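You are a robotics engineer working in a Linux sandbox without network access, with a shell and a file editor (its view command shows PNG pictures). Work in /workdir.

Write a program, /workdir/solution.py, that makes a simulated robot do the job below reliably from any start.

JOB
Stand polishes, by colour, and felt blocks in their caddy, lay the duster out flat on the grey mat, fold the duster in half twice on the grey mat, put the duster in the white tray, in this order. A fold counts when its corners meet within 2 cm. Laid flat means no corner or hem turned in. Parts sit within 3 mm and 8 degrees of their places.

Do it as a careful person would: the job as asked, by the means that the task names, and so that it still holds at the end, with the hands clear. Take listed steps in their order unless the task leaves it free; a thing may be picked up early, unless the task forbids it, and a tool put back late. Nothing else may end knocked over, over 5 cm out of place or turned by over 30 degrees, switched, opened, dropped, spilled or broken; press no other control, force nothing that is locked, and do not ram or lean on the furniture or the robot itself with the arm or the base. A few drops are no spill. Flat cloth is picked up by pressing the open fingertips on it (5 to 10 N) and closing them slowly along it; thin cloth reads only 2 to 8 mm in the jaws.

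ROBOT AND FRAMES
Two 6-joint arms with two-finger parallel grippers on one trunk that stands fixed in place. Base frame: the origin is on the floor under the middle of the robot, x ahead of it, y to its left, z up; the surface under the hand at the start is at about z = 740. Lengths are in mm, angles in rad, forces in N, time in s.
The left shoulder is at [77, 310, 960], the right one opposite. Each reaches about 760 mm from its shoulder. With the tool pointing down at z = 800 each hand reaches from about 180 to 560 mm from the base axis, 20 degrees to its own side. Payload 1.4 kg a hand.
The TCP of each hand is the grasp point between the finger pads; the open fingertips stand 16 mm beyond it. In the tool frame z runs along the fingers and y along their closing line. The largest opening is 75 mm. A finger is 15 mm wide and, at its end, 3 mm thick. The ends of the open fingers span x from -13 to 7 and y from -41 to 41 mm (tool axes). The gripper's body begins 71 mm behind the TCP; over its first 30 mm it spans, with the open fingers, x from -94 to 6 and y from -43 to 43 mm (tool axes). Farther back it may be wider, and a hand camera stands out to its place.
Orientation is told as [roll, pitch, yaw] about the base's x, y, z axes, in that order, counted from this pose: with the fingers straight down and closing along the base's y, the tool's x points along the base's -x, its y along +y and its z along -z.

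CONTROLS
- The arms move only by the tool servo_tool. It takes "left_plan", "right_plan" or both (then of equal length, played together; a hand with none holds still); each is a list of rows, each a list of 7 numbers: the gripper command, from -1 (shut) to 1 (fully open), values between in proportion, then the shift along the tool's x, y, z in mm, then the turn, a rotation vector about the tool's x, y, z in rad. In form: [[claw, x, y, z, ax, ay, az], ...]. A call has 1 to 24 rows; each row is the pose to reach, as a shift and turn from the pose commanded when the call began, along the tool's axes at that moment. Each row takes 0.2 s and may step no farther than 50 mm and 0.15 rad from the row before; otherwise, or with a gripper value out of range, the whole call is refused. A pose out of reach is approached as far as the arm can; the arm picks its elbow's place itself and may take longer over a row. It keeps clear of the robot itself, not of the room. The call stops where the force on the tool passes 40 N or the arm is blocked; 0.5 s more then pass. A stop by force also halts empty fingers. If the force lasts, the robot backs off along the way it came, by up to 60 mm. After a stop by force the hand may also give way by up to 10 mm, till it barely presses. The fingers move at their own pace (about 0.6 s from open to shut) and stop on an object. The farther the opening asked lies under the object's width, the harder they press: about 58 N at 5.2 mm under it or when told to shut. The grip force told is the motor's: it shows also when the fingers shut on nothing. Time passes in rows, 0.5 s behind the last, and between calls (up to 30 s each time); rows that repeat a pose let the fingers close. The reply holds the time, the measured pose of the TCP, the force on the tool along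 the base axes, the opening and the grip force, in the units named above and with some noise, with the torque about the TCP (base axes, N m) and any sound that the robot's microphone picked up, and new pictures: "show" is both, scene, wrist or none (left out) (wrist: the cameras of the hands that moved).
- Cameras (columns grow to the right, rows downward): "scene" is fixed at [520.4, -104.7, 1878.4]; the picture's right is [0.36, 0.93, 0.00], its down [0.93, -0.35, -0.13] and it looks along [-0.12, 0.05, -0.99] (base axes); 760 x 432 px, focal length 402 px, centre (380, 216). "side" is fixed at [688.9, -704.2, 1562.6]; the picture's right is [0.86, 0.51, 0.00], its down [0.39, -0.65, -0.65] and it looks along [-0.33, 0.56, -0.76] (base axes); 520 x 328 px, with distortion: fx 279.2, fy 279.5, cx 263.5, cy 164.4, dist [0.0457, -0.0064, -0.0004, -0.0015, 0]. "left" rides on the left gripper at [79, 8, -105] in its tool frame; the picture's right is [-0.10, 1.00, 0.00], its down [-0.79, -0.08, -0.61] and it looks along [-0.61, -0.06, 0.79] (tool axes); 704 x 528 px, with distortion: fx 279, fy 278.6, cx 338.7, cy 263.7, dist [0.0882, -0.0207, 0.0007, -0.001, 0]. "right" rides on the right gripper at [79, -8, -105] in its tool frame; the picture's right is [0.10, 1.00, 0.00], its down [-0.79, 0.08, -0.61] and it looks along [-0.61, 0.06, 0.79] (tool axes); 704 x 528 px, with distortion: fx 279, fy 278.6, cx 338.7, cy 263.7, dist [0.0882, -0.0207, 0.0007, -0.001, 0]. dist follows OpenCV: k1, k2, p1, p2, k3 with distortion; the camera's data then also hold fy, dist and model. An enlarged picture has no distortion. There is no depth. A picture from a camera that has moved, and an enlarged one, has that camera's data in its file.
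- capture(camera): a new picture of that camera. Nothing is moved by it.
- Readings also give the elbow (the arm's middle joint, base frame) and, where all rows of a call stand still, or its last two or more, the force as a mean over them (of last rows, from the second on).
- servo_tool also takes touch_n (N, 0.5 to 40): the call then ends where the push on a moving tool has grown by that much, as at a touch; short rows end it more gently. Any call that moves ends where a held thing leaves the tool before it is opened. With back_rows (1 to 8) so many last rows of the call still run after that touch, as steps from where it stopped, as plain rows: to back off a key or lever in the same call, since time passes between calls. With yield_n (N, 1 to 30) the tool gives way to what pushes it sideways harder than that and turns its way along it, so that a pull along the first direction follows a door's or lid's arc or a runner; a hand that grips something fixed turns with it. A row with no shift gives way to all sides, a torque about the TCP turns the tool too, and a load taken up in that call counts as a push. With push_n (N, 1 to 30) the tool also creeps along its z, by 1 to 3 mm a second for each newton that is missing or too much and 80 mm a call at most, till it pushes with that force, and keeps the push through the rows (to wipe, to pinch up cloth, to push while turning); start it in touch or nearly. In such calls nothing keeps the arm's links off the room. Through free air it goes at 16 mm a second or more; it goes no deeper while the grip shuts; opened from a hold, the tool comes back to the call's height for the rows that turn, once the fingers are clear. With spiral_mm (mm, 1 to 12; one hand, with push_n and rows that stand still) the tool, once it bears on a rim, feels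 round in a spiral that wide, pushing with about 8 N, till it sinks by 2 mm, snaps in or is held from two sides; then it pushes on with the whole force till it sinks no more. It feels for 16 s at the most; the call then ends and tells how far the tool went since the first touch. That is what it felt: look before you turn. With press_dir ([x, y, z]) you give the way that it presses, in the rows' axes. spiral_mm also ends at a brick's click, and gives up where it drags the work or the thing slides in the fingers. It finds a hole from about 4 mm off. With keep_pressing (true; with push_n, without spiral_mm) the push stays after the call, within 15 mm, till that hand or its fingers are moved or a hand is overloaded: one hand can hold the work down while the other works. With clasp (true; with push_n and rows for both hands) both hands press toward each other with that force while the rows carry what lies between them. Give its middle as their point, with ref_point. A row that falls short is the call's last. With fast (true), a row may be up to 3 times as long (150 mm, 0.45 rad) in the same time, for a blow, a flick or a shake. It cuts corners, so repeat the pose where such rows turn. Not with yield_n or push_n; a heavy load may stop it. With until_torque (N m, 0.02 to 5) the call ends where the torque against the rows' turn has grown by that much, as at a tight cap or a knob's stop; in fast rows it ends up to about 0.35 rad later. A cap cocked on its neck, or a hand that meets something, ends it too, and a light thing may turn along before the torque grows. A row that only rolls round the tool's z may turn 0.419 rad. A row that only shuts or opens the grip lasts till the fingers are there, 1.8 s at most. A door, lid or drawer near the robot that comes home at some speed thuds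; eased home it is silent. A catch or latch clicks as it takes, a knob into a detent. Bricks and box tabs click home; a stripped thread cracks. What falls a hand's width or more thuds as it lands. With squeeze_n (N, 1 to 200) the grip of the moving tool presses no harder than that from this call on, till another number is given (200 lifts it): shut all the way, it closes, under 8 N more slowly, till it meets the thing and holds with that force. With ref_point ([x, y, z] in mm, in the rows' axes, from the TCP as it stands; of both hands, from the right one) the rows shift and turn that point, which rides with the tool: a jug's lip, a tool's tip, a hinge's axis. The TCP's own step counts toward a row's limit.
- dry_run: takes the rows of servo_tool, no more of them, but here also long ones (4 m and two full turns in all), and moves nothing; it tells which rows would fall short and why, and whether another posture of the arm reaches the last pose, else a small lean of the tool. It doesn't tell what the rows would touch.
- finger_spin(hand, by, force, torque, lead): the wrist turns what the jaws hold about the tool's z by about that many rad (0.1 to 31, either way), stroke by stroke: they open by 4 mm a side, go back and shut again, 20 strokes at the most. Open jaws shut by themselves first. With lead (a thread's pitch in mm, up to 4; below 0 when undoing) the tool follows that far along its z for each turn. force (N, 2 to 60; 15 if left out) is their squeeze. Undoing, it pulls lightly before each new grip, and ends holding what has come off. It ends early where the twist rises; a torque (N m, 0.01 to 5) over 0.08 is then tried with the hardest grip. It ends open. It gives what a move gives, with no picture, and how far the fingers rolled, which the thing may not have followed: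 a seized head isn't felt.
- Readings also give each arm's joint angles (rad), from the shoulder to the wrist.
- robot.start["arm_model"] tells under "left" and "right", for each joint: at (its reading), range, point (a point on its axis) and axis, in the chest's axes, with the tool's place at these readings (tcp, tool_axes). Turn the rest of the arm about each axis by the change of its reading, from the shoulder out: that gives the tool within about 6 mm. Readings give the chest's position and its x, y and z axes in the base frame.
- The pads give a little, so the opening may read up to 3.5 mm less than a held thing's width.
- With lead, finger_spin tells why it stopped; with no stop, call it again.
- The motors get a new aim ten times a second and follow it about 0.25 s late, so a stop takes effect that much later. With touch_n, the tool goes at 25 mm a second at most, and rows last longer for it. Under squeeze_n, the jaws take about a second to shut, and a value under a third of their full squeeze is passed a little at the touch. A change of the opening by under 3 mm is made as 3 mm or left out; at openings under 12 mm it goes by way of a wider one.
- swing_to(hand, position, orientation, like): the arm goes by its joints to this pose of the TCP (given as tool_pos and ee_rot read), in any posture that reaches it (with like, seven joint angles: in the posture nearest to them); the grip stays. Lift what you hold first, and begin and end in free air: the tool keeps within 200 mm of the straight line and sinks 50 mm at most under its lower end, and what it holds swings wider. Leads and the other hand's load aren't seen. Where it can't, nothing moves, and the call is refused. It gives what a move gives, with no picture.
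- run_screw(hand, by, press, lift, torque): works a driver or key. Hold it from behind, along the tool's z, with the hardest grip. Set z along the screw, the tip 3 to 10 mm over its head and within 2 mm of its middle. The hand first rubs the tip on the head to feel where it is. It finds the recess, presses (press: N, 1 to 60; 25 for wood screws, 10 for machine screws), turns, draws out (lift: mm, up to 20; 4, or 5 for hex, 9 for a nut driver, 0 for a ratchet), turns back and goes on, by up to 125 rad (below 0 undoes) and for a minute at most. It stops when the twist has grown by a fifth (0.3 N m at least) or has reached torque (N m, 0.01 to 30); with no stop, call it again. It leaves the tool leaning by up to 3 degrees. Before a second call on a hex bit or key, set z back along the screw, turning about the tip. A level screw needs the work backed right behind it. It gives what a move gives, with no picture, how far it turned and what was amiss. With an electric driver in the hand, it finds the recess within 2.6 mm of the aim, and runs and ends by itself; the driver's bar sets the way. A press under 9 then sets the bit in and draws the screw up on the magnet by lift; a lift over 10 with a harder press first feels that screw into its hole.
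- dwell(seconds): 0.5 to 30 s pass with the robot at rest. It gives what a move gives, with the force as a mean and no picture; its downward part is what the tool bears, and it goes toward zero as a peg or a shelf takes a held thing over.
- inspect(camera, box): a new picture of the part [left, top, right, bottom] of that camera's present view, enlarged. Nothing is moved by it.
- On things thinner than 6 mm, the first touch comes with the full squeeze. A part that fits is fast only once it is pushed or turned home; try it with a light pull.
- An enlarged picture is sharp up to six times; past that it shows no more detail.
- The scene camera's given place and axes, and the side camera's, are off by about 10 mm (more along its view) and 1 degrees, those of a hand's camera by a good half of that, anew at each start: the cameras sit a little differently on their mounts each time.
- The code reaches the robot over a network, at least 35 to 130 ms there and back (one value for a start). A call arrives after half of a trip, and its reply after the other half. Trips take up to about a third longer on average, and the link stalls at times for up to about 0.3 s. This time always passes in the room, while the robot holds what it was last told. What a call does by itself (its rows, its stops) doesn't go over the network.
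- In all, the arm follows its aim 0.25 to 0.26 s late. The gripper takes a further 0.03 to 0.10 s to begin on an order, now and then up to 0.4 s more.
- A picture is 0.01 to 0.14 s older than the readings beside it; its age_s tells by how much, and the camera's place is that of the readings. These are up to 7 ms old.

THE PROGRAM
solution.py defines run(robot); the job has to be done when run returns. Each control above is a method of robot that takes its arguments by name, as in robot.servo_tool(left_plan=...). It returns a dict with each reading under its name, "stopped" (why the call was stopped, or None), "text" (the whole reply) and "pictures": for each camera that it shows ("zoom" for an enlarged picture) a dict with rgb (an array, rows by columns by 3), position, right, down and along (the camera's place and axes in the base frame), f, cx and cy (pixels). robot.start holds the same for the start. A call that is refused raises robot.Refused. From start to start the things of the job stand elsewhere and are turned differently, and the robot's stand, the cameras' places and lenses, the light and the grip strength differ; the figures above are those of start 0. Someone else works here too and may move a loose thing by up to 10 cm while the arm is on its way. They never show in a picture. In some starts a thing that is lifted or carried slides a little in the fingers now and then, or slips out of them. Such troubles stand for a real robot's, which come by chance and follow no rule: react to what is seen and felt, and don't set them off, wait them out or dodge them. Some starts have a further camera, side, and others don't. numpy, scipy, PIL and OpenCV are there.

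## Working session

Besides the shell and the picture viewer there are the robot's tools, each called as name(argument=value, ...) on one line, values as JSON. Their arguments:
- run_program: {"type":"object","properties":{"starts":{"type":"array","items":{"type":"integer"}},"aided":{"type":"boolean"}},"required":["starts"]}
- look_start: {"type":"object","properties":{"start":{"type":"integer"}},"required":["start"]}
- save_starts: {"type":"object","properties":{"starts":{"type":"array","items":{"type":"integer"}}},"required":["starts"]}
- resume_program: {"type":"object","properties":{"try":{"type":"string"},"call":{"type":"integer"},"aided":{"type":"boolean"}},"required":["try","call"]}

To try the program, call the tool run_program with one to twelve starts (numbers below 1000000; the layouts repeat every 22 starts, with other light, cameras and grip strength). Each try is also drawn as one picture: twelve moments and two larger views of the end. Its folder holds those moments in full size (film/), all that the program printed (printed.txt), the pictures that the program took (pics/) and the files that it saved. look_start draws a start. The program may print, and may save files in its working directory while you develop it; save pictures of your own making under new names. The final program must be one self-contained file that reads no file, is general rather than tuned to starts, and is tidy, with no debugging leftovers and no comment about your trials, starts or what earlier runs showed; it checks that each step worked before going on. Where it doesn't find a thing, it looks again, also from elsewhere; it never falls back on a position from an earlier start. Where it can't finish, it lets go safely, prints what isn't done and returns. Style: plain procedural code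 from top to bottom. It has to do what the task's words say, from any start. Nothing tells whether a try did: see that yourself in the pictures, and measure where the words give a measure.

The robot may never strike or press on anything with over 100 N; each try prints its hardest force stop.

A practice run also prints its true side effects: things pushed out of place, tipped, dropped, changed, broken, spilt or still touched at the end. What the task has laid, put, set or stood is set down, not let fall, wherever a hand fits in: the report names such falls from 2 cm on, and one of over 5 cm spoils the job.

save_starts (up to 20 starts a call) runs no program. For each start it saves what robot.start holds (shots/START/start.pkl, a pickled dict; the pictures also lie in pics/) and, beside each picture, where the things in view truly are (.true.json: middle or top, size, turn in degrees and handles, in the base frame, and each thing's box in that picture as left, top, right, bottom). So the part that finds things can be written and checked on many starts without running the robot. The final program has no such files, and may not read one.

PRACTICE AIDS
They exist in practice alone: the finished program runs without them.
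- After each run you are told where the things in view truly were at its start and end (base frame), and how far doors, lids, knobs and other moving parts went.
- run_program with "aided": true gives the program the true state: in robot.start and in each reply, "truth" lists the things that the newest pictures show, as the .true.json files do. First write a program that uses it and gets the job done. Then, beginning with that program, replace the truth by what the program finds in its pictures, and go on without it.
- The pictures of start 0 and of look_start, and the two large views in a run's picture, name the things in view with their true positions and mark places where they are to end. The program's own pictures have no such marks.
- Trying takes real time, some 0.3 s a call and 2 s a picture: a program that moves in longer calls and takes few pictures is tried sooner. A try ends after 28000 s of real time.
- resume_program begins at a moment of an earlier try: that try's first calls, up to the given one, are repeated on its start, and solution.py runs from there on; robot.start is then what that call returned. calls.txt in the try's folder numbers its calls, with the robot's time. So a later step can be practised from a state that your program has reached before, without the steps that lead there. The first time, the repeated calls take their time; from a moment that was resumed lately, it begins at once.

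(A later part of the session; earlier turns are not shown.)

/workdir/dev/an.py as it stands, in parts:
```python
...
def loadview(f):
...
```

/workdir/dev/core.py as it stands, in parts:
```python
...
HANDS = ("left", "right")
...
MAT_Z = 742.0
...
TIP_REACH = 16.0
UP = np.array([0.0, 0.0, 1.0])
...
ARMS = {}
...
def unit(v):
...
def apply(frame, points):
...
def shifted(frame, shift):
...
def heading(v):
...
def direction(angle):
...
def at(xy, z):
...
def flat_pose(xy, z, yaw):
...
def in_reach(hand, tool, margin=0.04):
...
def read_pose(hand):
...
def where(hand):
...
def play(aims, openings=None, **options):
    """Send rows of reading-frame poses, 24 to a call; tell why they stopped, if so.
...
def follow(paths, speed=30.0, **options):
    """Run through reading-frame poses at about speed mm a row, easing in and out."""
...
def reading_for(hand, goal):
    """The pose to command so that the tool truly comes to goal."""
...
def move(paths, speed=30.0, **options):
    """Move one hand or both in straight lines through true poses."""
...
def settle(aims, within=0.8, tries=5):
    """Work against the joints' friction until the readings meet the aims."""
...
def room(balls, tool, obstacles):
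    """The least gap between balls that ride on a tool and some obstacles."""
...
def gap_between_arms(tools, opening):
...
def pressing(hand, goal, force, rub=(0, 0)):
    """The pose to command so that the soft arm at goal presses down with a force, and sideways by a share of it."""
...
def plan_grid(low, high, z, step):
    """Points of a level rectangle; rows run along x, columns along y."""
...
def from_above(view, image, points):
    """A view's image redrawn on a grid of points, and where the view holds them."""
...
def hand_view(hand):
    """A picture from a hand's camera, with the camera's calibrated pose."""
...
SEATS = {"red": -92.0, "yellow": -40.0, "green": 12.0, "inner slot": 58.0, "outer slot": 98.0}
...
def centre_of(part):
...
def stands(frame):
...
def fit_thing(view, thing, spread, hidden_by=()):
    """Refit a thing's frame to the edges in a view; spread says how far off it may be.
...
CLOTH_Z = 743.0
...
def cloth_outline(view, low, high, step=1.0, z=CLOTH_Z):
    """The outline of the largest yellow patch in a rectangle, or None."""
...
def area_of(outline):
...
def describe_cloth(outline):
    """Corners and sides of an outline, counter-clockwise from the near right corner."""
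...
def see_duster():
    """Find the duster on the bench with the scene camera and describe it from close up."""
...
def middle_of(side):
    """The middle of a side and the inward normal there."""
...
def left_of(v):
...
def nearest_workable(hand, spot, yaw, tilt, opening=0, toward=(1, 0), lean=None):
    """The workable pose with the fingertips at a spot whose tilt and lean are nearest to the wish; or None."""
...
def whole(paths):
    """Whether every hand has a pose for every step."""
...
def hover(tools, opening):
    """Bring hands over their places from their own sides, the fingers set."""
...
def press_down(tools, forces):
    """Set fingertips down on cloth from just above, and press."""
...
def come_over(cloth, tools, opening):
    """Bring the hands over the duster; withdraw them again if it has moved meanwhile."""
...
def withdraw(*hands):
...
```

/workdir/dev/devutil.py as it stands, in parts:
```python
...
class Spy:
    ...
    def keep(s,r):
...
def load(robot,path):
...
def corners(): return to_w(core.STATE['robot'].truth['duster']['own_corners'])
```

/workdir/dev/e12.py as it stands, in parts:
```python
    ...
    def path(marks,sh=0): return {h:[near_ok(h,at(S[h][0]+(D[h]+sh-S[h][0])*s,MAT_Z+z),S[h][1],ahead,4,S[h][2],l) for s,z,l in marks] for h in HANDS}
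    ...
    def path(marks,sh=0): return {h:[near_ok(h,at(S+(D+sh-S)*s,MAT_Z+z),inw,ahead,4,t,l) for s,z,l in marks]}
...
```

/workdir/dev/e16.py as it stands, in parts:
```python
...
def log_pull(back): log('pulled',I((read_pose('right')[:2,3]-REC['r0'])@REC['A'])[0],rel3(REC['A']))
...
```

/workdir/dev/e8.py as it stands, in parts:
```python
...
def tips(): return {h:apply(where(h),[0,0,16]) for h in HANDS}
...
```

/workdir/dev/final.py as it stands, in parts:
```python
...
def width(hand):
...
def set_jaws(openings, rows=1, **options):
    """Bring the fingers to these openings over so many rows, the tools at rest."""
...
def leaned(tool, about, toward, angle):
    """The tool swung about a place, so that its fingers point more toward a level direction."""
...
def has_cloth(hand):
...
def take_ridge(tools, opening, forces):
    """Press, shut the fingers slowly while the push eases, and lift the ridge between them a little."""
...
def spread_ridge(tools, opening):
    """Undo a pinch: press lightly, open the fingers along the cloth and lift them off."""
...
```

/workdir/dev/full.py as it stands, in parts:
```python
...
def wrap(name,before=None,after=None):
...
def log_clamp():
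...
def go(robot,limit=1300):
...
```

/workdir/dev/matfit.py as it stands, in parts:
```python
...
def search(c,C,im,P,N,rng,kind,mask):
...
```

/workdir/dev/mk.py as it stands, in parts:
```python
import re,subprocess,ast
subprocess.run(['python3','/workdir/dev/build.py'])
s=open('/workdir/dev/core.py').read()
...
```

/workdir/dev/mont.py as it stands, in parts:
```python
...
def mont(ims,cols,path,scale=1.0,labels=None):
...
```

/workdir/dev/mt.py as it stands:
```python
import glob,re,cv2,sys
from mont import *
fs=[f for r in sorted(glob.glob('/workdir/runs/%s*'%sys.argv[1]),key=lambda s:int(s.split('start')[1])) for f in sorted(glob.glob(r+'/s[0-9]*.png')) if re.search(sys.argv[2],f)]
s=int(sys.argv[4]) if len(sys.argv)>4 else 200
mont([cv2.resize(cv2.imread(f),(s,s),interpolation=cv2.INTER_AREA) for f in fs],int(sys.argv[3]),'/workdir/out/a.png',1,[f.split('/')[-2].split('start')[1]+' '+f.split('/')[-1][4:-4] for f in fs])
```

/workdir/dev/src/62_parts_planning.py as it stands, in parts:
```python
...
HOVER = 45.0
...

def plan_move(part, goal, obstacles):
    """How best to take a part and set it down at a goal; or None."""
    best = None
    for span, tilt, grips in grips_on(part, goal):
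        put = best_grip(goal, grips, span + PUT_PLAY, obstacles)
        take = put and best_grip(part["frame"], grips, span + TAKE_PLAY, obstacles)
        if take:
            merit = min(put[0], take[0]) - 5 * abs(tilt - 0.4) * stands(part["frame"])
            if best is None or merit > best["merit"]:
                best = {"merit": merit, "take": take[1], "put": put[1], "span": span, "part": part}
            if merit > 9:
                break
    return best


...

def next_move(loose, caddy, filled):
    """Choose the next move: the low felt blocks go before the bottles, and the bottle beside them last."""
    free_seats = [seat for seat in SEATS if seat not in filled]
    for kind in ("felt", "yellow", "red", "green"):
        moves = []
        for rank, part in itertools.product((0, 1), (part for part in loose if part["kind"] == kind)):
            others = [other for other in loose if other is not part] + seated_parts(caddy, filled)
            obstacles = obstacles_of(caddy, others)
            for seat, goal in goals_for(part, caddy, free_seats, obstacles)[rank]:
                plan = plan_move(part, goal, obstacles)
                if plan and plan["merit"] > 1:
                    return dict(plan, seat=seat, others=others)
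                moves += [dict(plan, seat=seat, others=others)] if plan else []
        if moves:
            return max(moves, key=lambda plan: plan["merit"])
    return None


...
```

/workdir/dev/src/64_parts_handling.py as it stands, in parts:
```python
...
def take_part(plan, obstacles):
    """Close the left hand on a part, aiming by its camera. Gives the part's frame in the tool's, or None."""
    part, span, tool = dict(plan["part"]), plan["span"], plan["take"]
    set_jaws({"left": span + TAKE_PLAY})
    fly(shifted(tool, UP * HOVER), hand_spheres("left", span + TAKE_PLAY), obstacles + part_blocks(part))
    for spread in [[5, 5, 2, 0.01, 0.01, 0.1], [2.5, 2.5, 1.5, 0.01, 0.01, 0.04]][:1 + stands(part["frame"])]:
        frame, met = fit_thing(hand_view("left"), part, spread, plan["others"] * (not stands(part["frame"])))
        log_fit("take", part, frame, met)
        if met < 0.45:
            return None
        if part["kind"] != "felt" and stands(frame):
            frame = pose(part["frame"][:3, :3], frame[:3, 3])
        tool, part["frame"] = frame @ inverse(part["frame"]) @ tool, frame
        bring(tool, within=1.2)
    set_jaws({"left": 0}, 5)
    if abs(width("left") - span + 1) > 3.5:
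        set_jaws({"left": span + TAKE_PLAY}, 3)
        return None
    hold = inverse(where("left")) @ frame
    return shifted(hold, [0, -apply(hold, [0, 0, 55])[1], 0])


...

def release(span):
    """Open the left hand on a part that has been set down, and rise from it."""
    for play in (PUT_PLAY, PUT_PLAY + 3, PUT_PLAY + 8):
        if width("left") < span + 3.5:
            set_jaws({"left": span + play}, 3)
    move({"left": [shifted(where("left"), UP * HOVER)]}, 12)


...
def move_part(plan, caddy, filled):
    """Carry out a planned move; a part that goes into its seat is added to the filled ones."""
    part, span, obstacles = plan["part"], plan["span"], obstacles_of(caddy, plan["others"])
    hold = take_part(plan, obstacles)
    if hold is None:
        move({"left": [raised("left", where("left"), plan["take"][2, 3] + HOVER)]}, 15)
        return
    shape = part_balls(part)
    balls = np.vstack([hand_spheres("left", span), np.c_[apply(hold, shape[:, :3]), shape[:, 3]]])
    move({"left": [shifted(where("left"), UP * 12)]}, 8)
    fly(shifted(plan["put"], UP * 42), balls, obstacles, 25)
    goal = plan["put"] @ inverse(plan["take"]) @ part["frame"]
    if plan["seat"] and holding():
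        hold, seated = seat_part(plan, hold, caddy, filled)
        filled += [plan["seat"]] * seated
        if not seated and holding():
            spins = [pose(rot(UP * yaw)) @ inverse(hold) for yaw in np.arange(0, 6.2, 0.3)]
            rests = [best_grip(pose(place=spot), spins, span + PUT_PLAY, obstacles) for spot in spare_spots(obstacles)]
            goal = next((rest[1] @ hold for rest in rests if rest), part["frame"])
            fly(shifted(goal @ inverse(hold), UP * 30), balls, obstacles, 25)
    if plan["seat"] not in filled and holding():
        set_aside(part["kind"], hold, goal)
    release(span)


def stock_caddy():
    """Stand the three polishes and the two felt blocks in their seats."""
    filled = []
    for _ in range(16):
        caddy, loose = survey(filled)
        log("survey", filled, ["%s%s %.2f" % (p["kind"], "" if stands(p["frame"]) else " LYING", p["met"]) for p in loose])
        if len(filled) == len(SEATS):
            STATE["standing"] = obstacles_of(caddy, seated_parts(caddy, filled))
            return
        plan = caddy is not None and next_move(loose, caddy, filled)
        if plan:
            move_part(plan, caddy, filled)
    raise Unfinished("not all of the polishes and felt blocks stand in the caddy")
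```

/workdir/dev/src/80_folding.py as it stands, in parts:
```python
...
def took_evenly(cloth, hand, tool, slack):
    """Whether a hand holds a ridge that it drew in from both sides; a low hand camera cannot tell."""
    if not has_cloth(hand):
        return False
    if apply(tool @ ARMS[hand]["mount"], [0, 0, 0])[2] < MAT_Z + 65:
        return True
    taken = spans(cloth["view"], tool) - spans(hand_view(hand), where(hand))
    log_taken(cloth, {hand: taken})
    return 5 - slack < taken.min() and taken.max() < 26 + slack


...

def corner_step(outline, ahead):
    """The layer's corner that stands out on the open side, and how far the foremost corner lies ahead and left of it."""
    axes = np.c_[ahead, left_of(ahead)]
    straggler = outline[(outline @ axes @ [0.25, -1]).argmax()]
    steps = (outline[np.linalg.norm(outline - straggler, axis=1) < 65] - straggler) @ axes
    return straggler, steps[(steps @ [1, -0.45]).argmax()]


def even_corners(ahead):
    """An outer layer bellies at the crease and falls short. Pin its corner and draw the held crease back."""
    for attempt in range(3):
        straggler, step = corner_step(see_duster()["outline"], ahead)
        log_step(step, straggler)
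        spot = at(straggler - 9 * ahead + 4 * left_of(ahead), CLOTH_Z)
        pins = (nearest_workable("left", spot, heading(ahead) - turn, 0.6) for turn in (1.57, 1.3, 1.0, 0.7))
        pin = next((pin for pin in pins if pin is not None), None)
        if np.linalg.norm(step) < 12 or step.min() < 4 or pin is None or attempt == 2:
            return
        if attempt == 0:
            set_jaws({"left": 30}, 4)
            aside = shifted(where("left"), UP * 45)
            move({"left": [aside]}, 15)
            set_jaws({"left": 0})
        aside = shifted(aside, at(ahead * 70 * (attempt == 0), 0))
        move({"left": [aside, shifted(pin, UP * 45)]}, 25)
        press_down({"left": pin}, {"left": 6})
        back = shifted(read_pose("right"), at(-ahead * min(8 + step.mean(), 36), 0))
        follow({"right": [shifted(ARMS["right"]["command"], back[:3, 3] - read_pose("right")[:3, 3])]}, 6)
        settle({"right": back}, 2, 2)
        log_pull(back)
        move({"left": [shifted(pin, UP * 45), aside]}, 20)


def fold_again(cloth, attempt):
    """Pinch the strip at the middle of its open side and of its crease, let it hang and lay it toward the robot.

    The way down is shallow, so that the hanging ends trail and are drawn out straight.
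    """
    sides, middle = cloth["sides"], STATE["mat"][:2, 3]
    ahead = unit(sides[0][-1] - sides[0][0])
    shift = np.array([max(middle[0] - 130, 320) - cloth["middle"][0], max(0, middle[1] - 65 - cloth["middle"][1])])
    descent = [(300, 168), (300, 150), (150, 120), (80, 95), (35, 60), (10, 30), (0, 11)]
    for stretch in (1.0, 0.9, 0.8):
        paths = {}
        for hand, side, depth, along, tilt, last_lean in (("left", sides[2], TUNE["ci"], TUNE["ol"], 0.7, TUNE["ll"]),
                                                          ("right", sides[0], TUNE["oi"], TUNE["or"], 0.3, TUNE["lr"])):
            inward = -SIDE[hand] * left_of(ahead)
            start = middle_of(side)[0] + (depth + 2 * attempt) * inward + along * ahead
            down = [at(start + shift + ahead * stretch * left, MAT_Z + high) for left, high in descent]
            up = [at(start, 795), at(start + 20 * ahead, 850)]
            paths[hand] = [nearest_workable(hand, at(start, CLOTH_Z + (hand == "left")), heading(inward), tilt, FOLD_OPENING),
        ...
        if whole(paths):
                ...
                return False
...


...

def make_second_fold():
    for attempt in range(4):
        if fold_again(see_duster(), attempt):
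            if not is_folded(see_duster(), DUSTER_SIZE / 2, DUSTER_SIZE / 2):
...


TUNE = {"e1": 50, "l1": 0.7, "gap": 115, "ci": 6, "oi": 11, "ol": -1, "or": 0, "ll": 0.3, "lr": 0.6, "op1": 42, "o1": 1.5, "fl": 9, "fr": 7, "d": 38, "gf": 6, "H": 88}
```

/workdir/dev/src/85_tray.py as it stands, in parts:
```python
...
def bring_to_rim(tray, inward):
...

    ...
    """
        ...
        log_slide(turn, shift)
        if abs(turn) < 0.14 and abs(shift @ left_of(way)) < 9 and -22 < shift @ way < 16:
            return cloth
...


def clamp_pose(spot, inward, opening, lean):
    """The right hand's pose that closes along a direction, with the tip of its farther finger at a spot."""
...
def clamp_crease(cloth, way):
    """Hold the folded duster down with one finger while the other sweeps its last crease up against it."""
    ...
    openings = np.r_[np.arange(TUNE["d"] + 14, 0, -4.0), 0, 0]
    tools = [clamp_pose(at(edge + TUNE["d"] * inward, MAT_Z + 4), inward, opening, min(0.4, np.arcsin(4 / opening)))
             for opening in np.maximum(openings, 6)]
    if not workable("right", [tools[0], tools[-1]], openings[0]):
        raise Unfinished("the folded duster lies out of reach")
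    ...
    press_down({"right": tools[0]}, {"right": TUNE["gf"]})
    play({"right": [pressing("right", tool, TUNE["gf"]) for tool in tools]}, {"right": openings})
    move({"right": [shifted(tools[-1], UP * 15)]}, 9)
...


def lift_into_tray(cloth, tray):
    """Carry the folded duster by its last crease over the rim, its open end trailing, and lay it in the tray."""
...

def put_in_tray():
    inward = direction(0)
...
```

View /workdir/out/a.png

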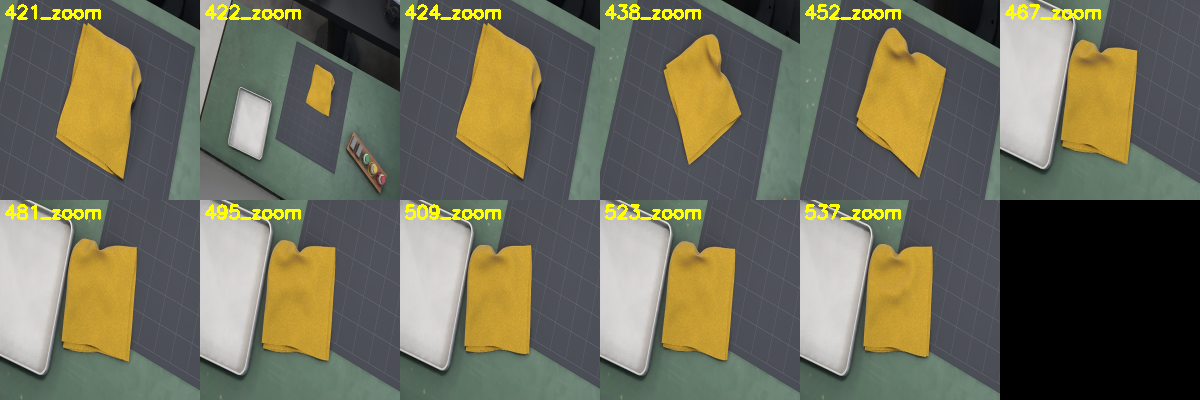

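```bash
cd /workdir/dev; python3 - <<'E'
import re
def sub(f,a,b,n=1):
    s=open('src/'+f).read();assert a in s,(f,a);open('src/'+f,'w').write(s.replace(a,b) if n==0 else s.replace(a,b,n))
# parts: sight line and shunning
sub('62_parts_planning.py','''def plan_move(part, goal, obstacles):''','''def in_plain_sight(tool, obstacles):
    """Whether nothing stands between the left hand's camera and its fingers."""
    line = np.linspace([*ARMS["left"]["mount"][:3, 3], 4], [0, 0, 0, 4], 12)[:-2]
    return room(line, tool, obstacles) > 0


def plan_move(part, goal, obstacles):''')
sub('62_parts_planning.py','''            merit = min(put[0], take[0]) - 5 * abs(tilt - 0.4) * stands(part["frame"])
''','''            merit = (min(put[0], take[0]) - 5 * abs(tilt - 0.4) * stands(part["frame"])
                     - 9 * (not in_plain_sight(take[1], obstacles)))
''')
sub('62_parts_planning.py','''def next_move(loose, caddy, filled):
    """Choose the next move: the low felt blocks go before the bottles, and the bottle beside them last."""
    free_seats = [seat for seat in SEATS if seat not in filled]
''','''def next_move(loose, caddy, filled, missed=()):
    """Choose the next move: the low felt blocks go before the bottles, and the bottle beside them last.

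    Parts at places where the hand has just missed are passed over.
    """
    free_seats = [seat for seat in SEATS if seat not in filled]
    fresh = [part for part in loose if all(np.linalg.norm(centre_of(part) - place) > 8 for place in missed)]
''')
sub('62_parts_planning.py','(part for part in loose if part["kind"] == kind)):','(part for part in fresh if part["kind"] == kind)):')
sub('64_parts_handling.py','''    for spread in [[5, 5, 2, 0.01, 0.01, 0.1], [2.5, 2.5, 1.5, 0.01, 0.01, 0.04]][:1 + stands(part["frame"])]:
        frame, met = fit_thing(hand_view("left"), part, spread, plan["others"] * (not stands(part["frame"])))
''','''    for spread in [[5, 5, 2, 0.01, 0.01, 0.1], [2.5, 2.5, 1.5, 0.01, 0.01, 0.04]][:1 + stands(part["frame"])]:
        view = hand_view("left")
        away = [np.linalg.norm((centre_of(thing) - view["pose"][:3, 3])[:2]) for thing in (part, *plan["others"])]
        hiding = [other for other, far in zip(plan["others"], away[1:]) if far < away[0] or not stands(part["frame"])]
        frame, met = fit_thing(view, part, spread, hiding)
''')
sub('64_parts_handling.py','''    """Carry out a planned move; a part that goes into its seat is added to the filled ones."""''','''    """Carry out a planned move and tell whether the part was taken; a seat that it fills is added to the list."""''')
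sub('64_parts_handling.py','''plan["take"][2, 3] + HOVER)]}, 15)
        return
''','''plan["take"][2, 3] + HOVER)]}, 15)
        return False
''')
sub('64_parts_handling.py','''    release(span)


def stock''','''    release(span)
    return True


def stock''')
sub('64_parts_handling.py','''    filled = []
    for _ in range(16):''','''    filled, missed = [], []
    for _ in range(20):''')
sub('64_parts_handling.py','''        plan = caddy is not None and next_move(loose, caddy, filled)
        if plan:
            move_part(plan, caddy, filled)
''','''        plan = caddy is not None and (next_move(loose, caddy, filled, missed) or next_move(loose, caddy, filled))
        if plan:
            missed = [] if move_part(plan, caddy, filled) else missed + [centre_of(plan["part"])]
''')
# folding
sub('80_folding.py','''def corner_step(outline, ahead):''','''def draw_hand(hand, shift):
    """Shift a hand by a level distance, against whatever drags on it."""
    aim = shifted(read_pose(hand), at(shift, 0))
    follow({hand: [shifted(ARMS[hand]["command"], at(shift, 0))]}, 6)
    settle({hand: aim}, 1.5, 2)


def set_back_upper_half(cloth):
    """Pin the lower half by its hem and stroke the upper one back a little, as the second fold draws it out."""
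    edge, inward = middle_of(cloth["sides"][0])
    tools = {"right": nearest_workable("right", at(edge + TUNE["pd"] * inward, CLOTH_Z), heading(inward), 0.45),
             "left": nearest_workable("left", at(edge + TUNE["sd"] * inward, CLOTH_Z + 2), heading(-inward), 0.7)}
    if whole({hand: [tool] for hand, tool in tools.items()}) and come_over(cloth, tools, 0):
        press_down(tools, {"right": 8, "left": TUNE["sf"]})
        log_back(0)
        draw_hand("left", TUNE["sb"] * inward - TUNE["sa"] * left_of(inward))
        log_back(1)
        move({"left": [shifted(where("left"), UP * 15)]}, 8)
        withdraw(*HANDS)


def corner_step(outline, ahead):''')
sub('80_folding.py','''        back = shifted(read_pose("right"), at(-ahead * min(8 + step.mean(), 36), 0))
        follow({"right": [shifted(ARMS["right"]["command"], back[:3, 3] - read_pose("right")[:3, 3])]}, 6)
        settle({"right": back}, 2, 2)
        log_pull(back)
''','''        draw_hand("right", -ahead * min(8 + step.mean(), 36))
        log_pull(0)
''')
sub('80_folding.py','max(middle[0] - 130, 320)','max(middle[0] - 130, 335)')
sub('80_folding.py','''def make_second_fold():
''','''def make_second_fold():
    set_back_upper_half(see_duster())
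''')
sub('80_folding.py','"H": 88}','"H": 88, "pd": 3, "sd": 115, "sf": 3, "sb": 9, "sa": 3, "adv": 10, "cl": -0.5}')
sub('80_folding.py','"gap": 115','"gap": 128')
sub('80_folding.py','return 5 - slack < taken.min()','return 5 - 1.5 * slack < taken.min()')
# tray
sub('85_tray.py','abs(shift @ left_of(way)) < 9 and -22 < shift @ way < 16','abs(shift @ left_of(way)) < 14 and -35 < shift @ way < 27')
sub('85_tray.py','''    tools = [clamp_pose(at(edge + TUNE["d"] * inward, MAT_Z + 4), inward, opening, min(0.4, np.arcsin(4 / opening)))
             for opening in np.maximum(openings, 6)]
''','''    depths = TUNE["d"] + TUNE["adv"] * (1 - openings / openings[0])
    tools = [clamp_pose(at(edge + depth * inward, MAT_Z + 4), inward, opening, min(0.4, np.arcsin(4 / opening)))
             for depth, opening in zip(depths, np.maximum(openings, 6))]
''')
s=open('src/85_tray.py').read()
a=s.index('def lift_into_tray');b=s.index('def put_in_tray')
s=s[:a]+'''def carrying_pose(spot, way, lean):
    """The clamping pose at a spot whose lean is the nearest to the wish that the arm can reach."""
    tools = [clamp_pose(spot, way, 6, lean + change) for change in sorted(np.arange(-0.5, 0.81, 0.1), key=abs)]
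    return next((tool for tool in tools if in_reach("right", tool)), tools[0])


def lift_into_tray(cloth, tray):
    """Carry the folded duster by its last crease over the rim, its open end trailing, and lay it in the tray.

    The fingers lean the way that they go, so that the layers stay bent as they were gripped and do not shift.
    """
    way = direction(tray["yaw"] + np.pi / 2)
    grasp = clamp_crease(cloth, way)
    if grasp is None:
        return
    start, top, lean = (apply(grasp, [0, 0, TIP_REACH])[:2] - tray["middle"]) @ way, TUNE["H"], TUNE["cl"]
    marks = [(start, 45, 0), (min(start, 160), top, lean), (70, top, lean), (20, top - 15, lean),
             (-30, 50, lean), (-52, 28, lean / 2), (-48, 10, 0)]
    spots = [at(tray["middle"] + way * far, MAT_Z + high) for far, high, _ in marks]
    move({"right": [carrying_pose(spot, way, mark[2]) for spot, mark in zip(spots, marks)]}, 9)
    log_clamp()
    openings = np.linspace(0, 38, 8)[1:]
    play({"right": [reading_for("right", clamp_pose(spots[-1], way, opening, 0)) for opening in openings]}, {"right": openings})
    withdraw("right")


'''+s[b:]
open('src/85_tray.py','w').write(s)
E
cat >> full.py <<'E'
def tbs(A): c0=tb()[IX][:,:2];return I(np.array([c0[1]-c0[0],c0[3]-c0[2]])@A)
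def b_back(d): ax=unit(d['sides'][0][-1]-d['sides'][0][0]);REC['A']=np.c_[ax,left_of(ax)];keep('strip',d);log('TB-',tbs(REC['A']))
def log_back(n):
    t=apply(where('left'),[7,0,16])[:2]
    if n: log('TB+',tbs(REC['A']),'moved',I((t-REC['t'])@REC['A']))
    REC['t']=t
core.log_back=log_back;wrap('set_back_upper_half',b_back)
E
cat mk.py | head -40; python3 mk.py; cat > /workdir/solution.py <<'E'
import sys; sys.path.insert(0,'/workdir/dev')
from full import *
@guarded
def run(robot):
    load(robot,'/workdir/runs/096_start10/turned.pkl');LIMIT[0]=3000
    core.make_second_fold();core.put_in_tray()
E
```

```text
import re,subprocess,ast
subprocess.run(['python3','/workdir/dev/build.py'])
s=open('/workdir/dev/core.py').read()
s=''.join(l for l in s.splitlines(True) if not re.match(r'\s*log(_(?!colours)\w+)?\(',l))
m=re.search(r'\n\nTUNE = (\{.*\})\n',s)
if m:
    T=ast.literal_eval(m[1]);s=s.replace(m[0],'');s=re.sub(r'TUNE\["(\w+)"\]',lambda k:repr(T[k[1]]),s)
compile(s,'solution.py','exec');open('/workdir/solution.py','w').write(s);open('/workdir/dev/final.py','w').write(s)
import builtins
t=ast.parse(s);defs=[n.name for n in t.body if isinstance(n,ast.FunctionDef)]+[x.id for n in t.body if isinstance(n,ast.Assign) for x in n.targets if isinstance(x,ast.Name)]
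loads=[n.id for n in ast.walk(t) if isinstance(n,ast.Name) and isinstance(n.ctx,ast.Load)]
bound={n.id for n in ast.walk(t) if isinstance(n,ast.Name) and isinstance(n.ctx,ast.Store)}|{n.arg for n in ast.walk(t) if isinstance(n,ast.arg)}|{n.name for n in ast.walk(t) if isinstance(n,(ast.FunctionDef,ast.ClassDef,ast.ExceptHandler))}|{(a.asname or a.name) for n in ast.walk(t) if isinstance(n,(ast.Import,ast.ImportFrom)) for a in n.names}
print(len(s.splitlines()),'lines; dup',{d for d in defs if defs.count(d)>1},'unused',[d for d in defs if d not in loads and d!='run'],'undefined',set(loads)-bound-set(dir(builtins)))
2238 lines; dup set() unused [] undefined set()
```

resume_program(try="096_start10", call=135, aided=true)

```text
start 10: the program ran to its end; ended at 431 s after 111 calls; force stops 0; side effects: none; picture: runs/126_start10/film.png
truly, at the start (base frame, mm): polish caddy middle [523.0, 510.0, 757.0], turned 108.0 degrees; coarse polish middle [406.0, 521.0, 786.0], turned -124.0 degrees; medium polish middle [302.0, 413.0, 786.0], turned 31.0 degrees; fine polish middle [270.0, 577.0, 786.0], turned -176.0 degrees; felt block middle [363.0, 642.0, 772.0], turned 42.0 degrees; felt block middle [380.0, 422.0, 772.0], turned -103.0 degrees; duster middle [345.0, -246.0, 741.0], its own corners [[189.0, -90.0, 735.0], [191.0, -389.0, 735.0], [493.0, -395.0, 741.0], [492.0, -95.0, 742.0]], 100% lying open; grey mat top [425.0, 170.0, 742.0], turned -90.0 degrees; white tray top [604.0, -192.0, 744.0], turned -94.0 degrees; tray middle [604.0, -192.0, 752.0], turned -94.0 degrees
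truly, at the end (base frame, mm): polish caddy middle [523.0, 510.0, 757.0], turned 108.0 degrees; coarse polish middle [406.0, 521.0, 786.0], turned -124.0 degrees; medium polish middle [302.0, 413.0, 786.0], turned 31.0 degrees; fine polish middle [270.0, 577.0, 786.0], turned -176.0 degrees; felt block middle [363.0, 642.0, 772.0], turned 42.0 degrees; felt block middle [380.0, 422.0, 772.0], turned -103.0 degrees; duster middle [593.0, -201.0, 749.0], its own corners [[656.0, -117.0, 745.0], [654.0, -126.0, 750.0], [651.0, -113.0, 748.0], [638.0, -115.0, 747.0]], 27% lying open; grey mat top [425.0, 170.0, 742.0], turned -90.0 degrees; white tray top [604.0, -192.0, 744.0], turned -94.0 degrees
```

```bash
cd /workdir/dev; cat /workdir/runs/126*/dev.txt | grep -v saved | cut -c1-170
```

```text
[138 235] TB- [[-4, -4], [-4, 0]]
[149 252] TB+ [[-5, -4], [-5, 0]] moved [2, 8]
[155 264] TB0 [[-5, -4], [-5, 0]]
[167 284] TK r [10, 13] [130, 135, -138, -134] 5.3
[171 294] S [1, 1] BF -15,-10 3,-13 -6,-11 =17 W (2.0, 5.0)
[178 307] F2 -15,-10 4,-13 -6,-11 =18
[224 386] RIM -13,-11 3,-13 -5,-11 =17
[234 410] SL  1.6 0.6 0.0 0.0 CL -11,-14 4,-12 -11,-14 =18 3.9
[237 420] IN -2,-18 2,-13 -14,-18 =23
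[243 430] TR -1,-18 3,-13 -10,-17 =19 box [[-92, -80], [80, 100]] tray [0, 0]
```

```bash
cd /workdir/dev; python3 - <<'E'
import glob,cv2,numpy as np,json,pickle
from full import *
from mont import *
ims=[]
for r in ['126_start10']+['125_start%d'%s for s in (220,222,223,224,225,226,227,229)]:
    R='/workdir/runs/'+r;load(None,R+'/turned.pkl');n=int([l for l in open(R+'/dev.txt') if 'saved turned' in l][-1][1:].split()[0])
    m=STATE['mat'][:2,3];best=None
    from an import loadview
    for f in sorted(glob.glob(R+'/pics/*zoom.png')):
        v=loadview(f);o=cloth_outline(v,m-230,m+230)
        if o is not None and 41000<area_of(o)<50000: best=(v,o);break
    v,o=best;d=describe_cloth(o);e,i=middle_of(d['sides'][0]);F=flat_pose(e,0,heading(i))
    im=from_above(v,v['rgb'],apply(F,plan_grid((-12,-165),(42,165),743,.4)))[0][...,::-1].astype(float)
    g=im[...,2];im=np.clip((g-np.median(g[60:]))*4+150,0,255).astype(np.uint8);ims.append(cv2.cvtColor(np.ascontiguousarray(im.T),cv2.COLOR_GRAY2BGR))
mont(ims,9,'/workdir/out/a.png',1,['']*9)
E
```

```text
(no output)
```

View /workdir/out/a.png

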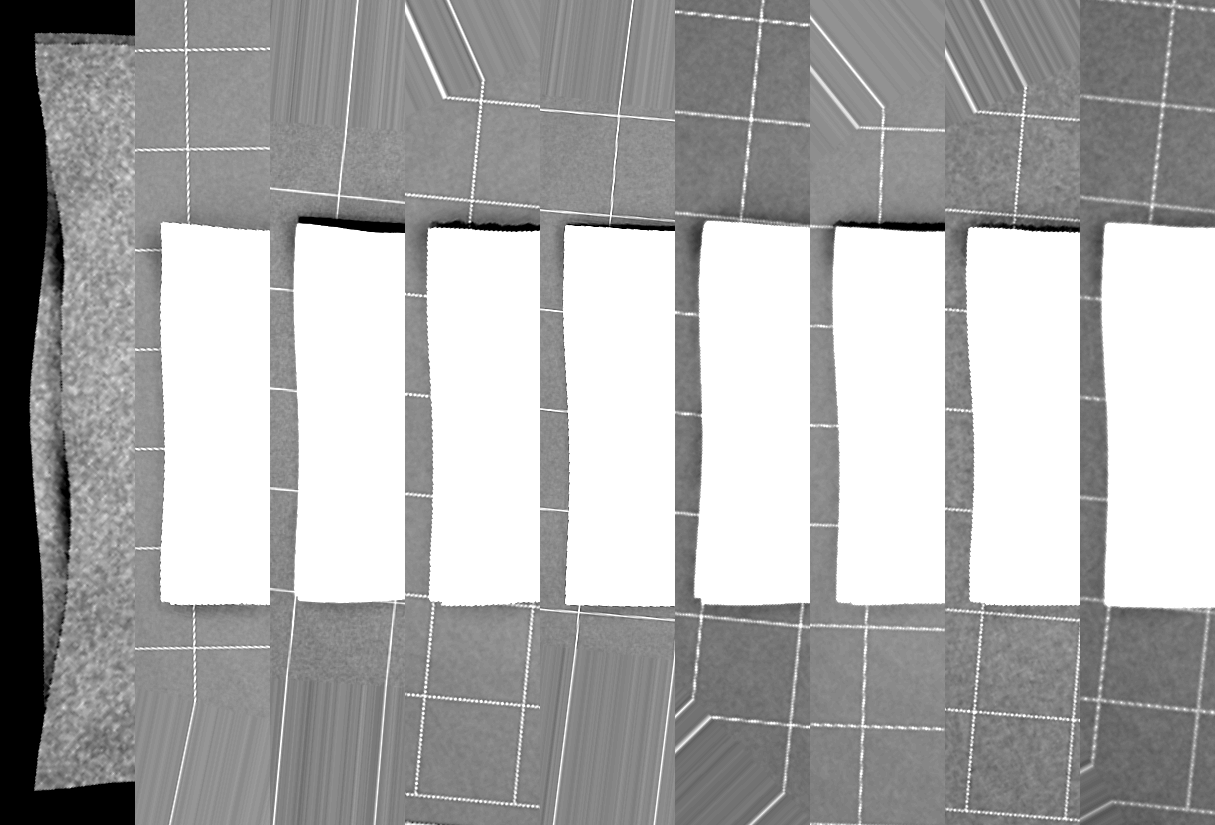

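```bash
cd /workdir/dev; cat >> full.py <<'E'
def margin(d,name):
    v=d['view'];e,i=middle_of(d['sides'][0]);F=flat_pose(e,0,heading(i))
    g=from_above(v,v['rgb'],apply(F,plan_grid((-12,-165),(165,165),743,.8)))[0][...,0].astype(float)
    SN[0]+=1;cv2.imwrite('s%02d_%s.png'%(SN[0],name),np.clip((g-np.median(g[30:150]))*4+150,0,255).astype(np.uint8).T)
E
cat > /workdir/solution.py <<'E'
import sys; sys.path.insert(0,'/workdir/dev')
from full import *
@guarded
def run(robot):
    load(robot,'/workdir/runs/096_start10/turned.pkl');LIMIT[0]=3000
    for sd,sf,pd in ((115,6,5),(60,6,5)):
        d=see_duster();margin(d,'m');edge,inward=middle_of(d['sides'][0]);A=np.c_[-left_of(inward),inward];c0=corners()[IX][:,:2]
        tools={'right':nearest_workable('right',at(edge+pd*inward,CLOTH_Z),heading(inward),.45 if sd>100 else .7),'left':nearest_workable('left',at(edge+sd*inward,CLOTH_Z),heading(-inward),.7)}
        log('gap',gap_between_arms(tools,0))
        hover(tools,0);press_down(tools,{'right':10,'left':sf});t0=tips()
        for k in range(3):
            if k: draw_hand('left',10*inward)
            t=tips();log(sd,'BN TN BF TF',I((tb()[IX][:,:2]-c0)@A),[I(np.r_[(t[h]-t0[h])[:2]@A,t[h][2]]) for h in HANDS])
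        move({'left':[shifted(where('left'),UP*15)]},8);withdraw(*HANDS);log('end',I((tb()[IX][:,:2]-c0)@A))
    margin(see_duster(),'m')
E
```

```text
(no output)
```

resume_program(try="096_start10", call=135, aided=true)

```text
start 10: the program ran to its end; ended at 303 s after 48 calls; force stops 0; side effects: none; picture: runs/127_start10/film.png
truly, at the start (base frame, mm): polish caddy middle [523.0, 510.0, 757.0], turned 108.0 degrees; coarse polish middle [406.0, 521.0, 786.0], turned -124.0 degrees; medium polish middle [302.0, 413.0, 786.0], turned 31.0 degrees; fine polish middle [270.0, 577.0, 786.0], turned -176.0 degrees; felt block middle [363.0, 642.0, 772.0], turned 42.0 degrees; felt block middle [380.0, 422.0, 772.0], turned -103.0 degrees; duster middle [345.0, -246.0, 741.0], its own corners [[189.0, -90.0, 735.0], [191.0, -389.0, 735.0], [493.0, -395.0, 741.0], [492.0, -95.0, 742.0]], 100% lying open; grey mat top [425.0, 170.0, 742.0], turned -90.0 degrees; white tray top [604.0, -192.0, 744.0], turned -94.0 degrees; tray middle [604.0, -192.0, 752.0], turned -94.0 degrees
truly, at the end (base frame, mm): polish caddy middle [523.0, 510.0, 757.0], turned 108.0 degrees; coarse polish middle [406.0, 521.0, 786.0], turned -124.0 degrees; medium polish middle [302.0, 413.0, 786.0], turned 31.0 degrees; fine polish middle [270.0, 577.0, 786.0], turned -176.0 degrees; felt block middle [363.0, 642.0, 772.0], turned 42.0 degrees; felt block middle [380.0, 422.0, 772.0], turned -103.0 degrees; duster middle [402.0, 58.0, 745.0], its own corners [[248.0, 0.0, 745.0], [524.0, -31.0, 744.0], [543.0, -34.0, 742.0], [249.0, 3.0, 743.0]], 52% lying open; grey mat top [425.0, 170.0, 742.0], turned -90.0 degrees; white tray top [604.0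, -192.0, 744.0], turned -94.0 degrees
```

```bash
cd /workdir/dev; cat /workdir/runs/127*/dev.txt | grep -v saved | cut -c1-170; cat > sm.py <<'E'
import glob,re,cv2,sys
from mont import *
fs=[f for r in sorted(glob.glob('/workdir/runs/%s*'%sys.argv[1])) for f in sorted(glob.glob(r+'/s[0-9]*.png')) if re.search(sys.argv[2],f)]
mont([cv2.imread(f) for f in fs],int(sys.argv[3]),'/workdir/out/a.png',1,[f.split('/')[-2].split('start')[1]+' '+f.split('/')[-1][1:-4] for f in fs])
E
python3 sm.py 127 _m 3
```

```text
[137 235] gap 10.940024791936025
[145 250] 115 BN TN BF TF [[0, 0], [0, 0], [0, 0], [-1, 0]] [[0, 0, 748], [0, 0, 746]]
[149 253] 115 BN TN BF TF [[1, 0], [0, 0], [-4, 4], [-4, 4]] [[0, 10, 748], [0, 0, 746]]
[152 255] 115 BN TN BF TF [[1, 1], [2, 2], [-5, 6], [-8, 8]] [[0, 19, 749], [0, 0, 746]]
[157 268] end [[-11, 3], [-10, 5], [-10, -8], [-16, -4]]
[159 268] gap -17.327376000029684
[168 284] 60 BN TN BF TF [[0, 0], [0, 0], [0, 0], [0, -1]] [[0, 0, 748], [0, 0, 747]]
[172 287] 60 BN TN BF TF [[0, 0], [0, -1], [0, 0], [-1, -1]] [[0, 7, 748], [0, 0, 747]]
[175 289] 60 BN TN BF TF [[1, 0], [3, -1], [-1, 0], [-5, -1]] [[0, 17, 748], [0, 0, 747]]
[181 303] end [[-7, -1], [-5, -2], [-10, -18], [-19, -19]]
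```

View /workdir/out/a.png

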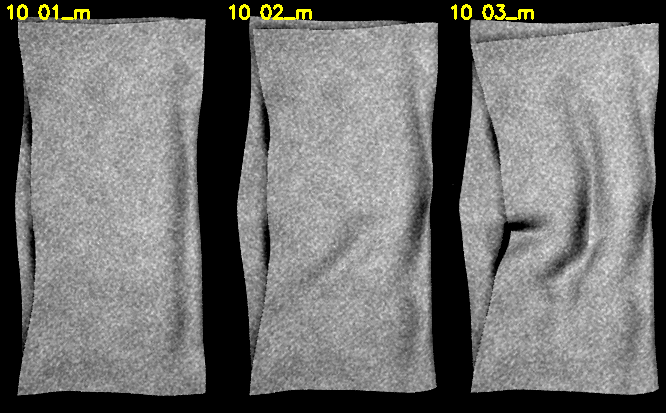

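```bash
cd /workdir/dev; cat >> full.py <<'E'
def variant(vs):
    import os
    for k,v in enumerate(vs):
        try: os.mkdir('/workdir/dev/lock/%d'%k)
        except FileExistsError: continue
        core.TUNE.update(v);log('VAR',v);return v
    raise RuntimeError('no variant left')
E
python3 - <<'E'
def sub(f,a,b,n=1):
    s=open('src/'+f).read();assert a in s,(f,a);open('src/'+f,'w').write(s.replace(a,b,n))
sub('85_tray.py','pressing("right", tool, TUNE["gf"]) for','pressing("right", tool, TUNE["gf"], TUNE["rub"] * inward) for')
sub('80_folding.py','"cl": -0.5}','"cl": -0.5, "rub": 0.8}')
sub('80_folding.py','''        move({"left": [shifted(where("left"), UP * 15)]}, 8)
        withdraw(*HANDS)''','''        move({"left": [shifted(where("left"), UP * 15)], "right": [shifted(tools["right"], UP * 15)]}, 6)
        withdraw(*HANDS)''')
sub('80_folding.py','CLOTH_Z + 2), heading(-inward), 0.7)}','CLOTH_Z), heading(-inward), 0.7)}')
sub('80_folding.py','"pd": 3, "sd": 115, "sf": 3','"pd": 5, "sd": 120, "sf": 5')
E
python3 mk.py; rm -rf lock; mkdir lock
cat > /workdir/solution.py <<'E'
import sys; sys.path.insert(0,'/workdir/dev')
from full import *
@guarded
def run(robot):
    load(robot,'/workdir/runs/096_start10/turned.pkl');LIMIT[0]=3000
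    variant([dict(sb=16,sa=0,oi=20),dict(sb=16,sa=0,oi=11)])
    core.make_second_fold();core.put_in_tray()
E
```

```text
2238 lines; dup set() unused [] undefined set()
```

resume_program(try="096_start10", call=135, aided=true)

```text
start 10: the program ran to its end; ended at 433 s after 112 calls; force stops 0; side effects: none; picture: runs/128_start10/film.png
truly, at the start (base frame, mm): polish caddy middle [523.0, 510.0, 757.0], turned 108.0 degrees; coarse polish middle [406.0, 521.0, 786.0], turned -124.0 degrees; medium polish middle [302.0, 413.0, 786.0], turned 31.0 degrees; fine polish middle [270.0, 577.0, 786.0], turned -176.0 degrees; felt block middle [363.0, 642.0, 772.0], turned 42.0 degrees; felt block middle [380.0, 422.0, 772.0], turned -103.0 degrees; duster middle [345.0, -246.0, 741.0], its own corners [[189.0, -90.0, 735.0], [191.0, -389.0, 735.0], [493.0, -395.0, 741.0], [492.0, -95.0, 742.0]], 100% lying open; grey mat top [425.0, 170.0, 742.0], turned -90.0 degrees; white tray top [604.0, -192.0, 744.0], turned -94.0 degrees; tray middle [604.0, -192.0, 752.0], turned -94.0 degrees
truly, at the end (base frame, mm): polish caddy middle [523.0, 510.0, 757.0], turned 108.0 degrees; coarse polish middle [406.0, 521.0, 786.0], turned -124.0 degrees; medium polish middle [302.0, 413.0, 786.0], turned 31.0 degrees; fine polish middle [270.0, 577.0, 786.0], turned -176.0 degrees; felt block middle [363.0, 642.0, 772.0], turned 42.0 degrees; felt block middle [380.0, 422.0, 772.0], turned -103.0 degrees; duster middle [592.0, -206.0, 751.0], its own corners [[655.0, -138.0, 745.0], [661.0, -139.0, 749.0], [671.0, -127.0, 745.0], [651.0, -131.0, 746.0]], 28% lying open; grey mat top [425.0, 170.0, 742.0], turned -90.0 degrees; white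 tray top [604.0, -192.0, 744.0], turned -94.0 degrees
```

resume_program(try="096_start10", call=135, aided=true)

```text
start 10: the program ran to its end; ended at 408 s after 99 calls; force stops 0; side effects: none; picture: runs/129_start10/film.png
truly, at the start (base frame, mm): polish caddy middle [523.0, 510.0, 757.0], turned 108.0 degrees; coarse polish middle [406.0, 521.0, 786.0], turned -124.0 degrees; medium polish middle [302.0, 413.0, 786.0], turned 31.0 degrees; fine polish middle [270.0, 577.0, 786.0], turned -176.0 degrees; felt block middle [363.0, 642.0, 772.0], turned 42.0 degrees; felt block middle [380.0, 422.0, 772.0], turned -103.0 degrees; duster middle [345.0, -246.0, 741.0], its own corners [[189.0, -90.0, 735.0], [191.0, -389.0, 735.0], [493.0, -395.0, 741.0], [492.0, -95.0, 742.0]], 100% lying open; grey mat top [425.0, 170.0, 742.0], turned -90.0 degrees; white tray top [604.0, -192.0, 744.0], turned -94.0 degrees; tray middle [604.0, -192.0, 752.0], turned -94.0 degrees
truly, at the end (base frame, mm): polish caddy middle [523.0, 510.0, 757.0], turned 108.0 degrees; coarse polish middle [406.0, 521.0, 786.0], turned -124.0 degrees; medium polish middle [302.0, 413.0, 786.0], turned 31.0 degrees; fine polish middle [270.0, 577.0, 786.0], turned -176.0 degrees; felt block middle [363.0, 642.0, 772.0], turned 42.0 degrees; felt block middle [380.0, 422.0, 772.0], turned -103.0 degrees; duster middle [598.0, -216.0, 753.0], its own corners [[669.0, -157.0, 745.0], [672.0, -158.0, 750.0], [678.0, -148.0, 748.0], [670.0, -154.0, 747.0]], 25% lying open; grey mat top [425.0, 170.0, 742.0], turned -90.0 degrees; white tray top [604.0, -192.0, 744.0], turned -94.0 degrees
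```

```bash
cd /workdir/dev; cat /workdir/runs/12[89]*/dev.txt | grep -v saved | cut -c1-170; ls -l --time-style=full-iso /workdir/runs/12[89]*/calls.txt; python3 mt.py '12[89]' . 5 260
```

```text
[135 235] VAR {'sb': 16, 'sa': 0, 'oi': 20}
[138 235] TB- [[-4, -4], [-4, 0]]
[150 253] TB+ [[-4, -4], [-6, 0]] moved [-1, 16]
[156 266] TB0 [[-4, -3], [-9, 3]]
[167 285] TK r [8, 14] [133, 136, -135, -128] 2.5
[171 296] S [1, 1] BF 0,5 2,-17 -5,-4 =22 W (1.7, 2.5)
[178 310] F2 -1,6 2,-16 -6,-3 =22
[225 388] RIM -1,3 3,-16 -4,-3 =19
[235 412] SL  1.5 0.5 0.1 0.0 CL -6,0 4,-16 -10,-6 =18 4.5
[238 422] IN -7,-3 5,-20 -7,-11 =20
[244 432] TR -7,-4 5,-20 -7,-11 =20 box [[-88, -78], [68, 99]] tray [0, 0]
[135 235] VAR {'sb': 16, 'sa': 0, 'oi': 11}
[138 235] TB- [[-4, -4], [-4, 0]]
[150 253] TB+ [[-4, -4], [-6, 1]] moved [-1, 14]
[156 266] TB0 [[-4, -4], [-10, 2]]
[168 287] TK r [10, 12] [133, 136, -136, -135] 4.2
[172 298] S [4, 3] BF -3,5 5,-4 -4,2 =12 W (2.2, 3.9)
[179 311] F2 -3,5 5,-5 -4,1 =13
[212 367] RIM -2,4 4,-5 -3,2 =11
[222 386] SL  1.5 0.5 0.1 CL -2,4 5,-5 -6,2 =13 4.8
[225 397] IN -4,1 6,-8 -5,-2 =13
[231 407] TR -3,1 7,-8 -4,-2 =13 box [[-93, -76], [55, 82]] tray [0, 0]
-rw-r--r-- 1 agent agent 5197 1970-01-01 00:00:00.000000000 +0000 /workdir/runs/128_start10/calls.txt
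-rw-r--r-- 1 agent agent 4904 1970-01-01 00:00:00.000000000 +0000 /workdir/runs/129_start10/calls.txt
```

View /workdir/out/a.png

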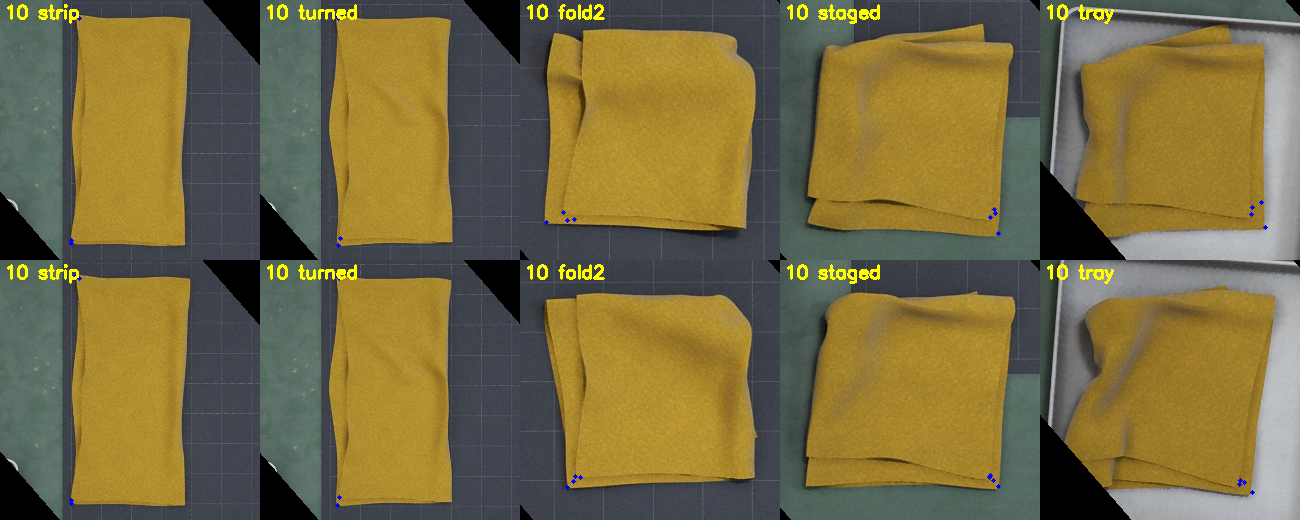

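```bash
cd /workdir/dev; python3 - <<'E'
def sub(f,a,b,n=1):
    s=open('src/'+f).read();assert a in s,(f,a);open('src/'+f,'w').write(s.replace(a,b,n))
sub('80_folding.py','"sb": 9, "sa": 3','"sb": 14, "sa": 0')
sub('85_tray.py','(-30, 50, lean), (-52, 28, lean / 2), (-48, 10, 0)]','(-25, 50, lean), (-46, 28, lean / 2), (-42, 10, 0)]')
E
cat >> full.py <<'E'
def wpic(h,name):
    im=hand_view(h)['rgb'][60:400,170:510,::-1];SN[0]+=1;cv2.imwrite('s%02d_w%s%s.png'%(SN[0],h[0],name),im)
def diag(r,cloth,paths,opening,forces,slack):
    bad=REC.pop('empty',None)
    if r or not bad or REC.get('diag') or cloth['area']<7e4: return
    REC['diag']=1;h=bad;T=paths[h][0];spot=apply(T,[7,0,16])
    for name,op,lean,f in (('same',42,0,5.5),('op48',48,0,5.5),('r+',42,.06,5.5),('r-',42,-.06,5.5),('f11',42,0,11)):
        t=leaned(T,spot,unit(T[:2,1]),lean)
        if name=='same': hover({h:t},op)
        set_jaws({h:op});press_down({h:t},{h:f});W=where(h);wpic(h,name);z=apply(W,[7,0,16])[2]
        take_ridge({h:t},op,{h:f});log('DIAG',h,name,'z %.1f roll %.3f'%(z,W[2,1]),'w',width(h));wpic(h,name+'up');spread_ridge({h:t},60)
    withdraw(h)
def a_took(r,cloth,hand,tool,slack):
    if not has_cloth(hand): REC['empty']=hand;log('EMPTY',hand)
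wrap('took_evenly',None,a_took);wrap('lay_over',None,diag)
E
python3 mk.py; cp final.py fallback2.py; cat > stub.py <<'E'
import sys; sys.path.insert(0,'/workdir/dev')
from full import *
@guarded
def run(robot): go(robot)
E
cp stub.py /workdir/solution.py
```

```text
2238 lines; dup set() unused [] undefined set()
```

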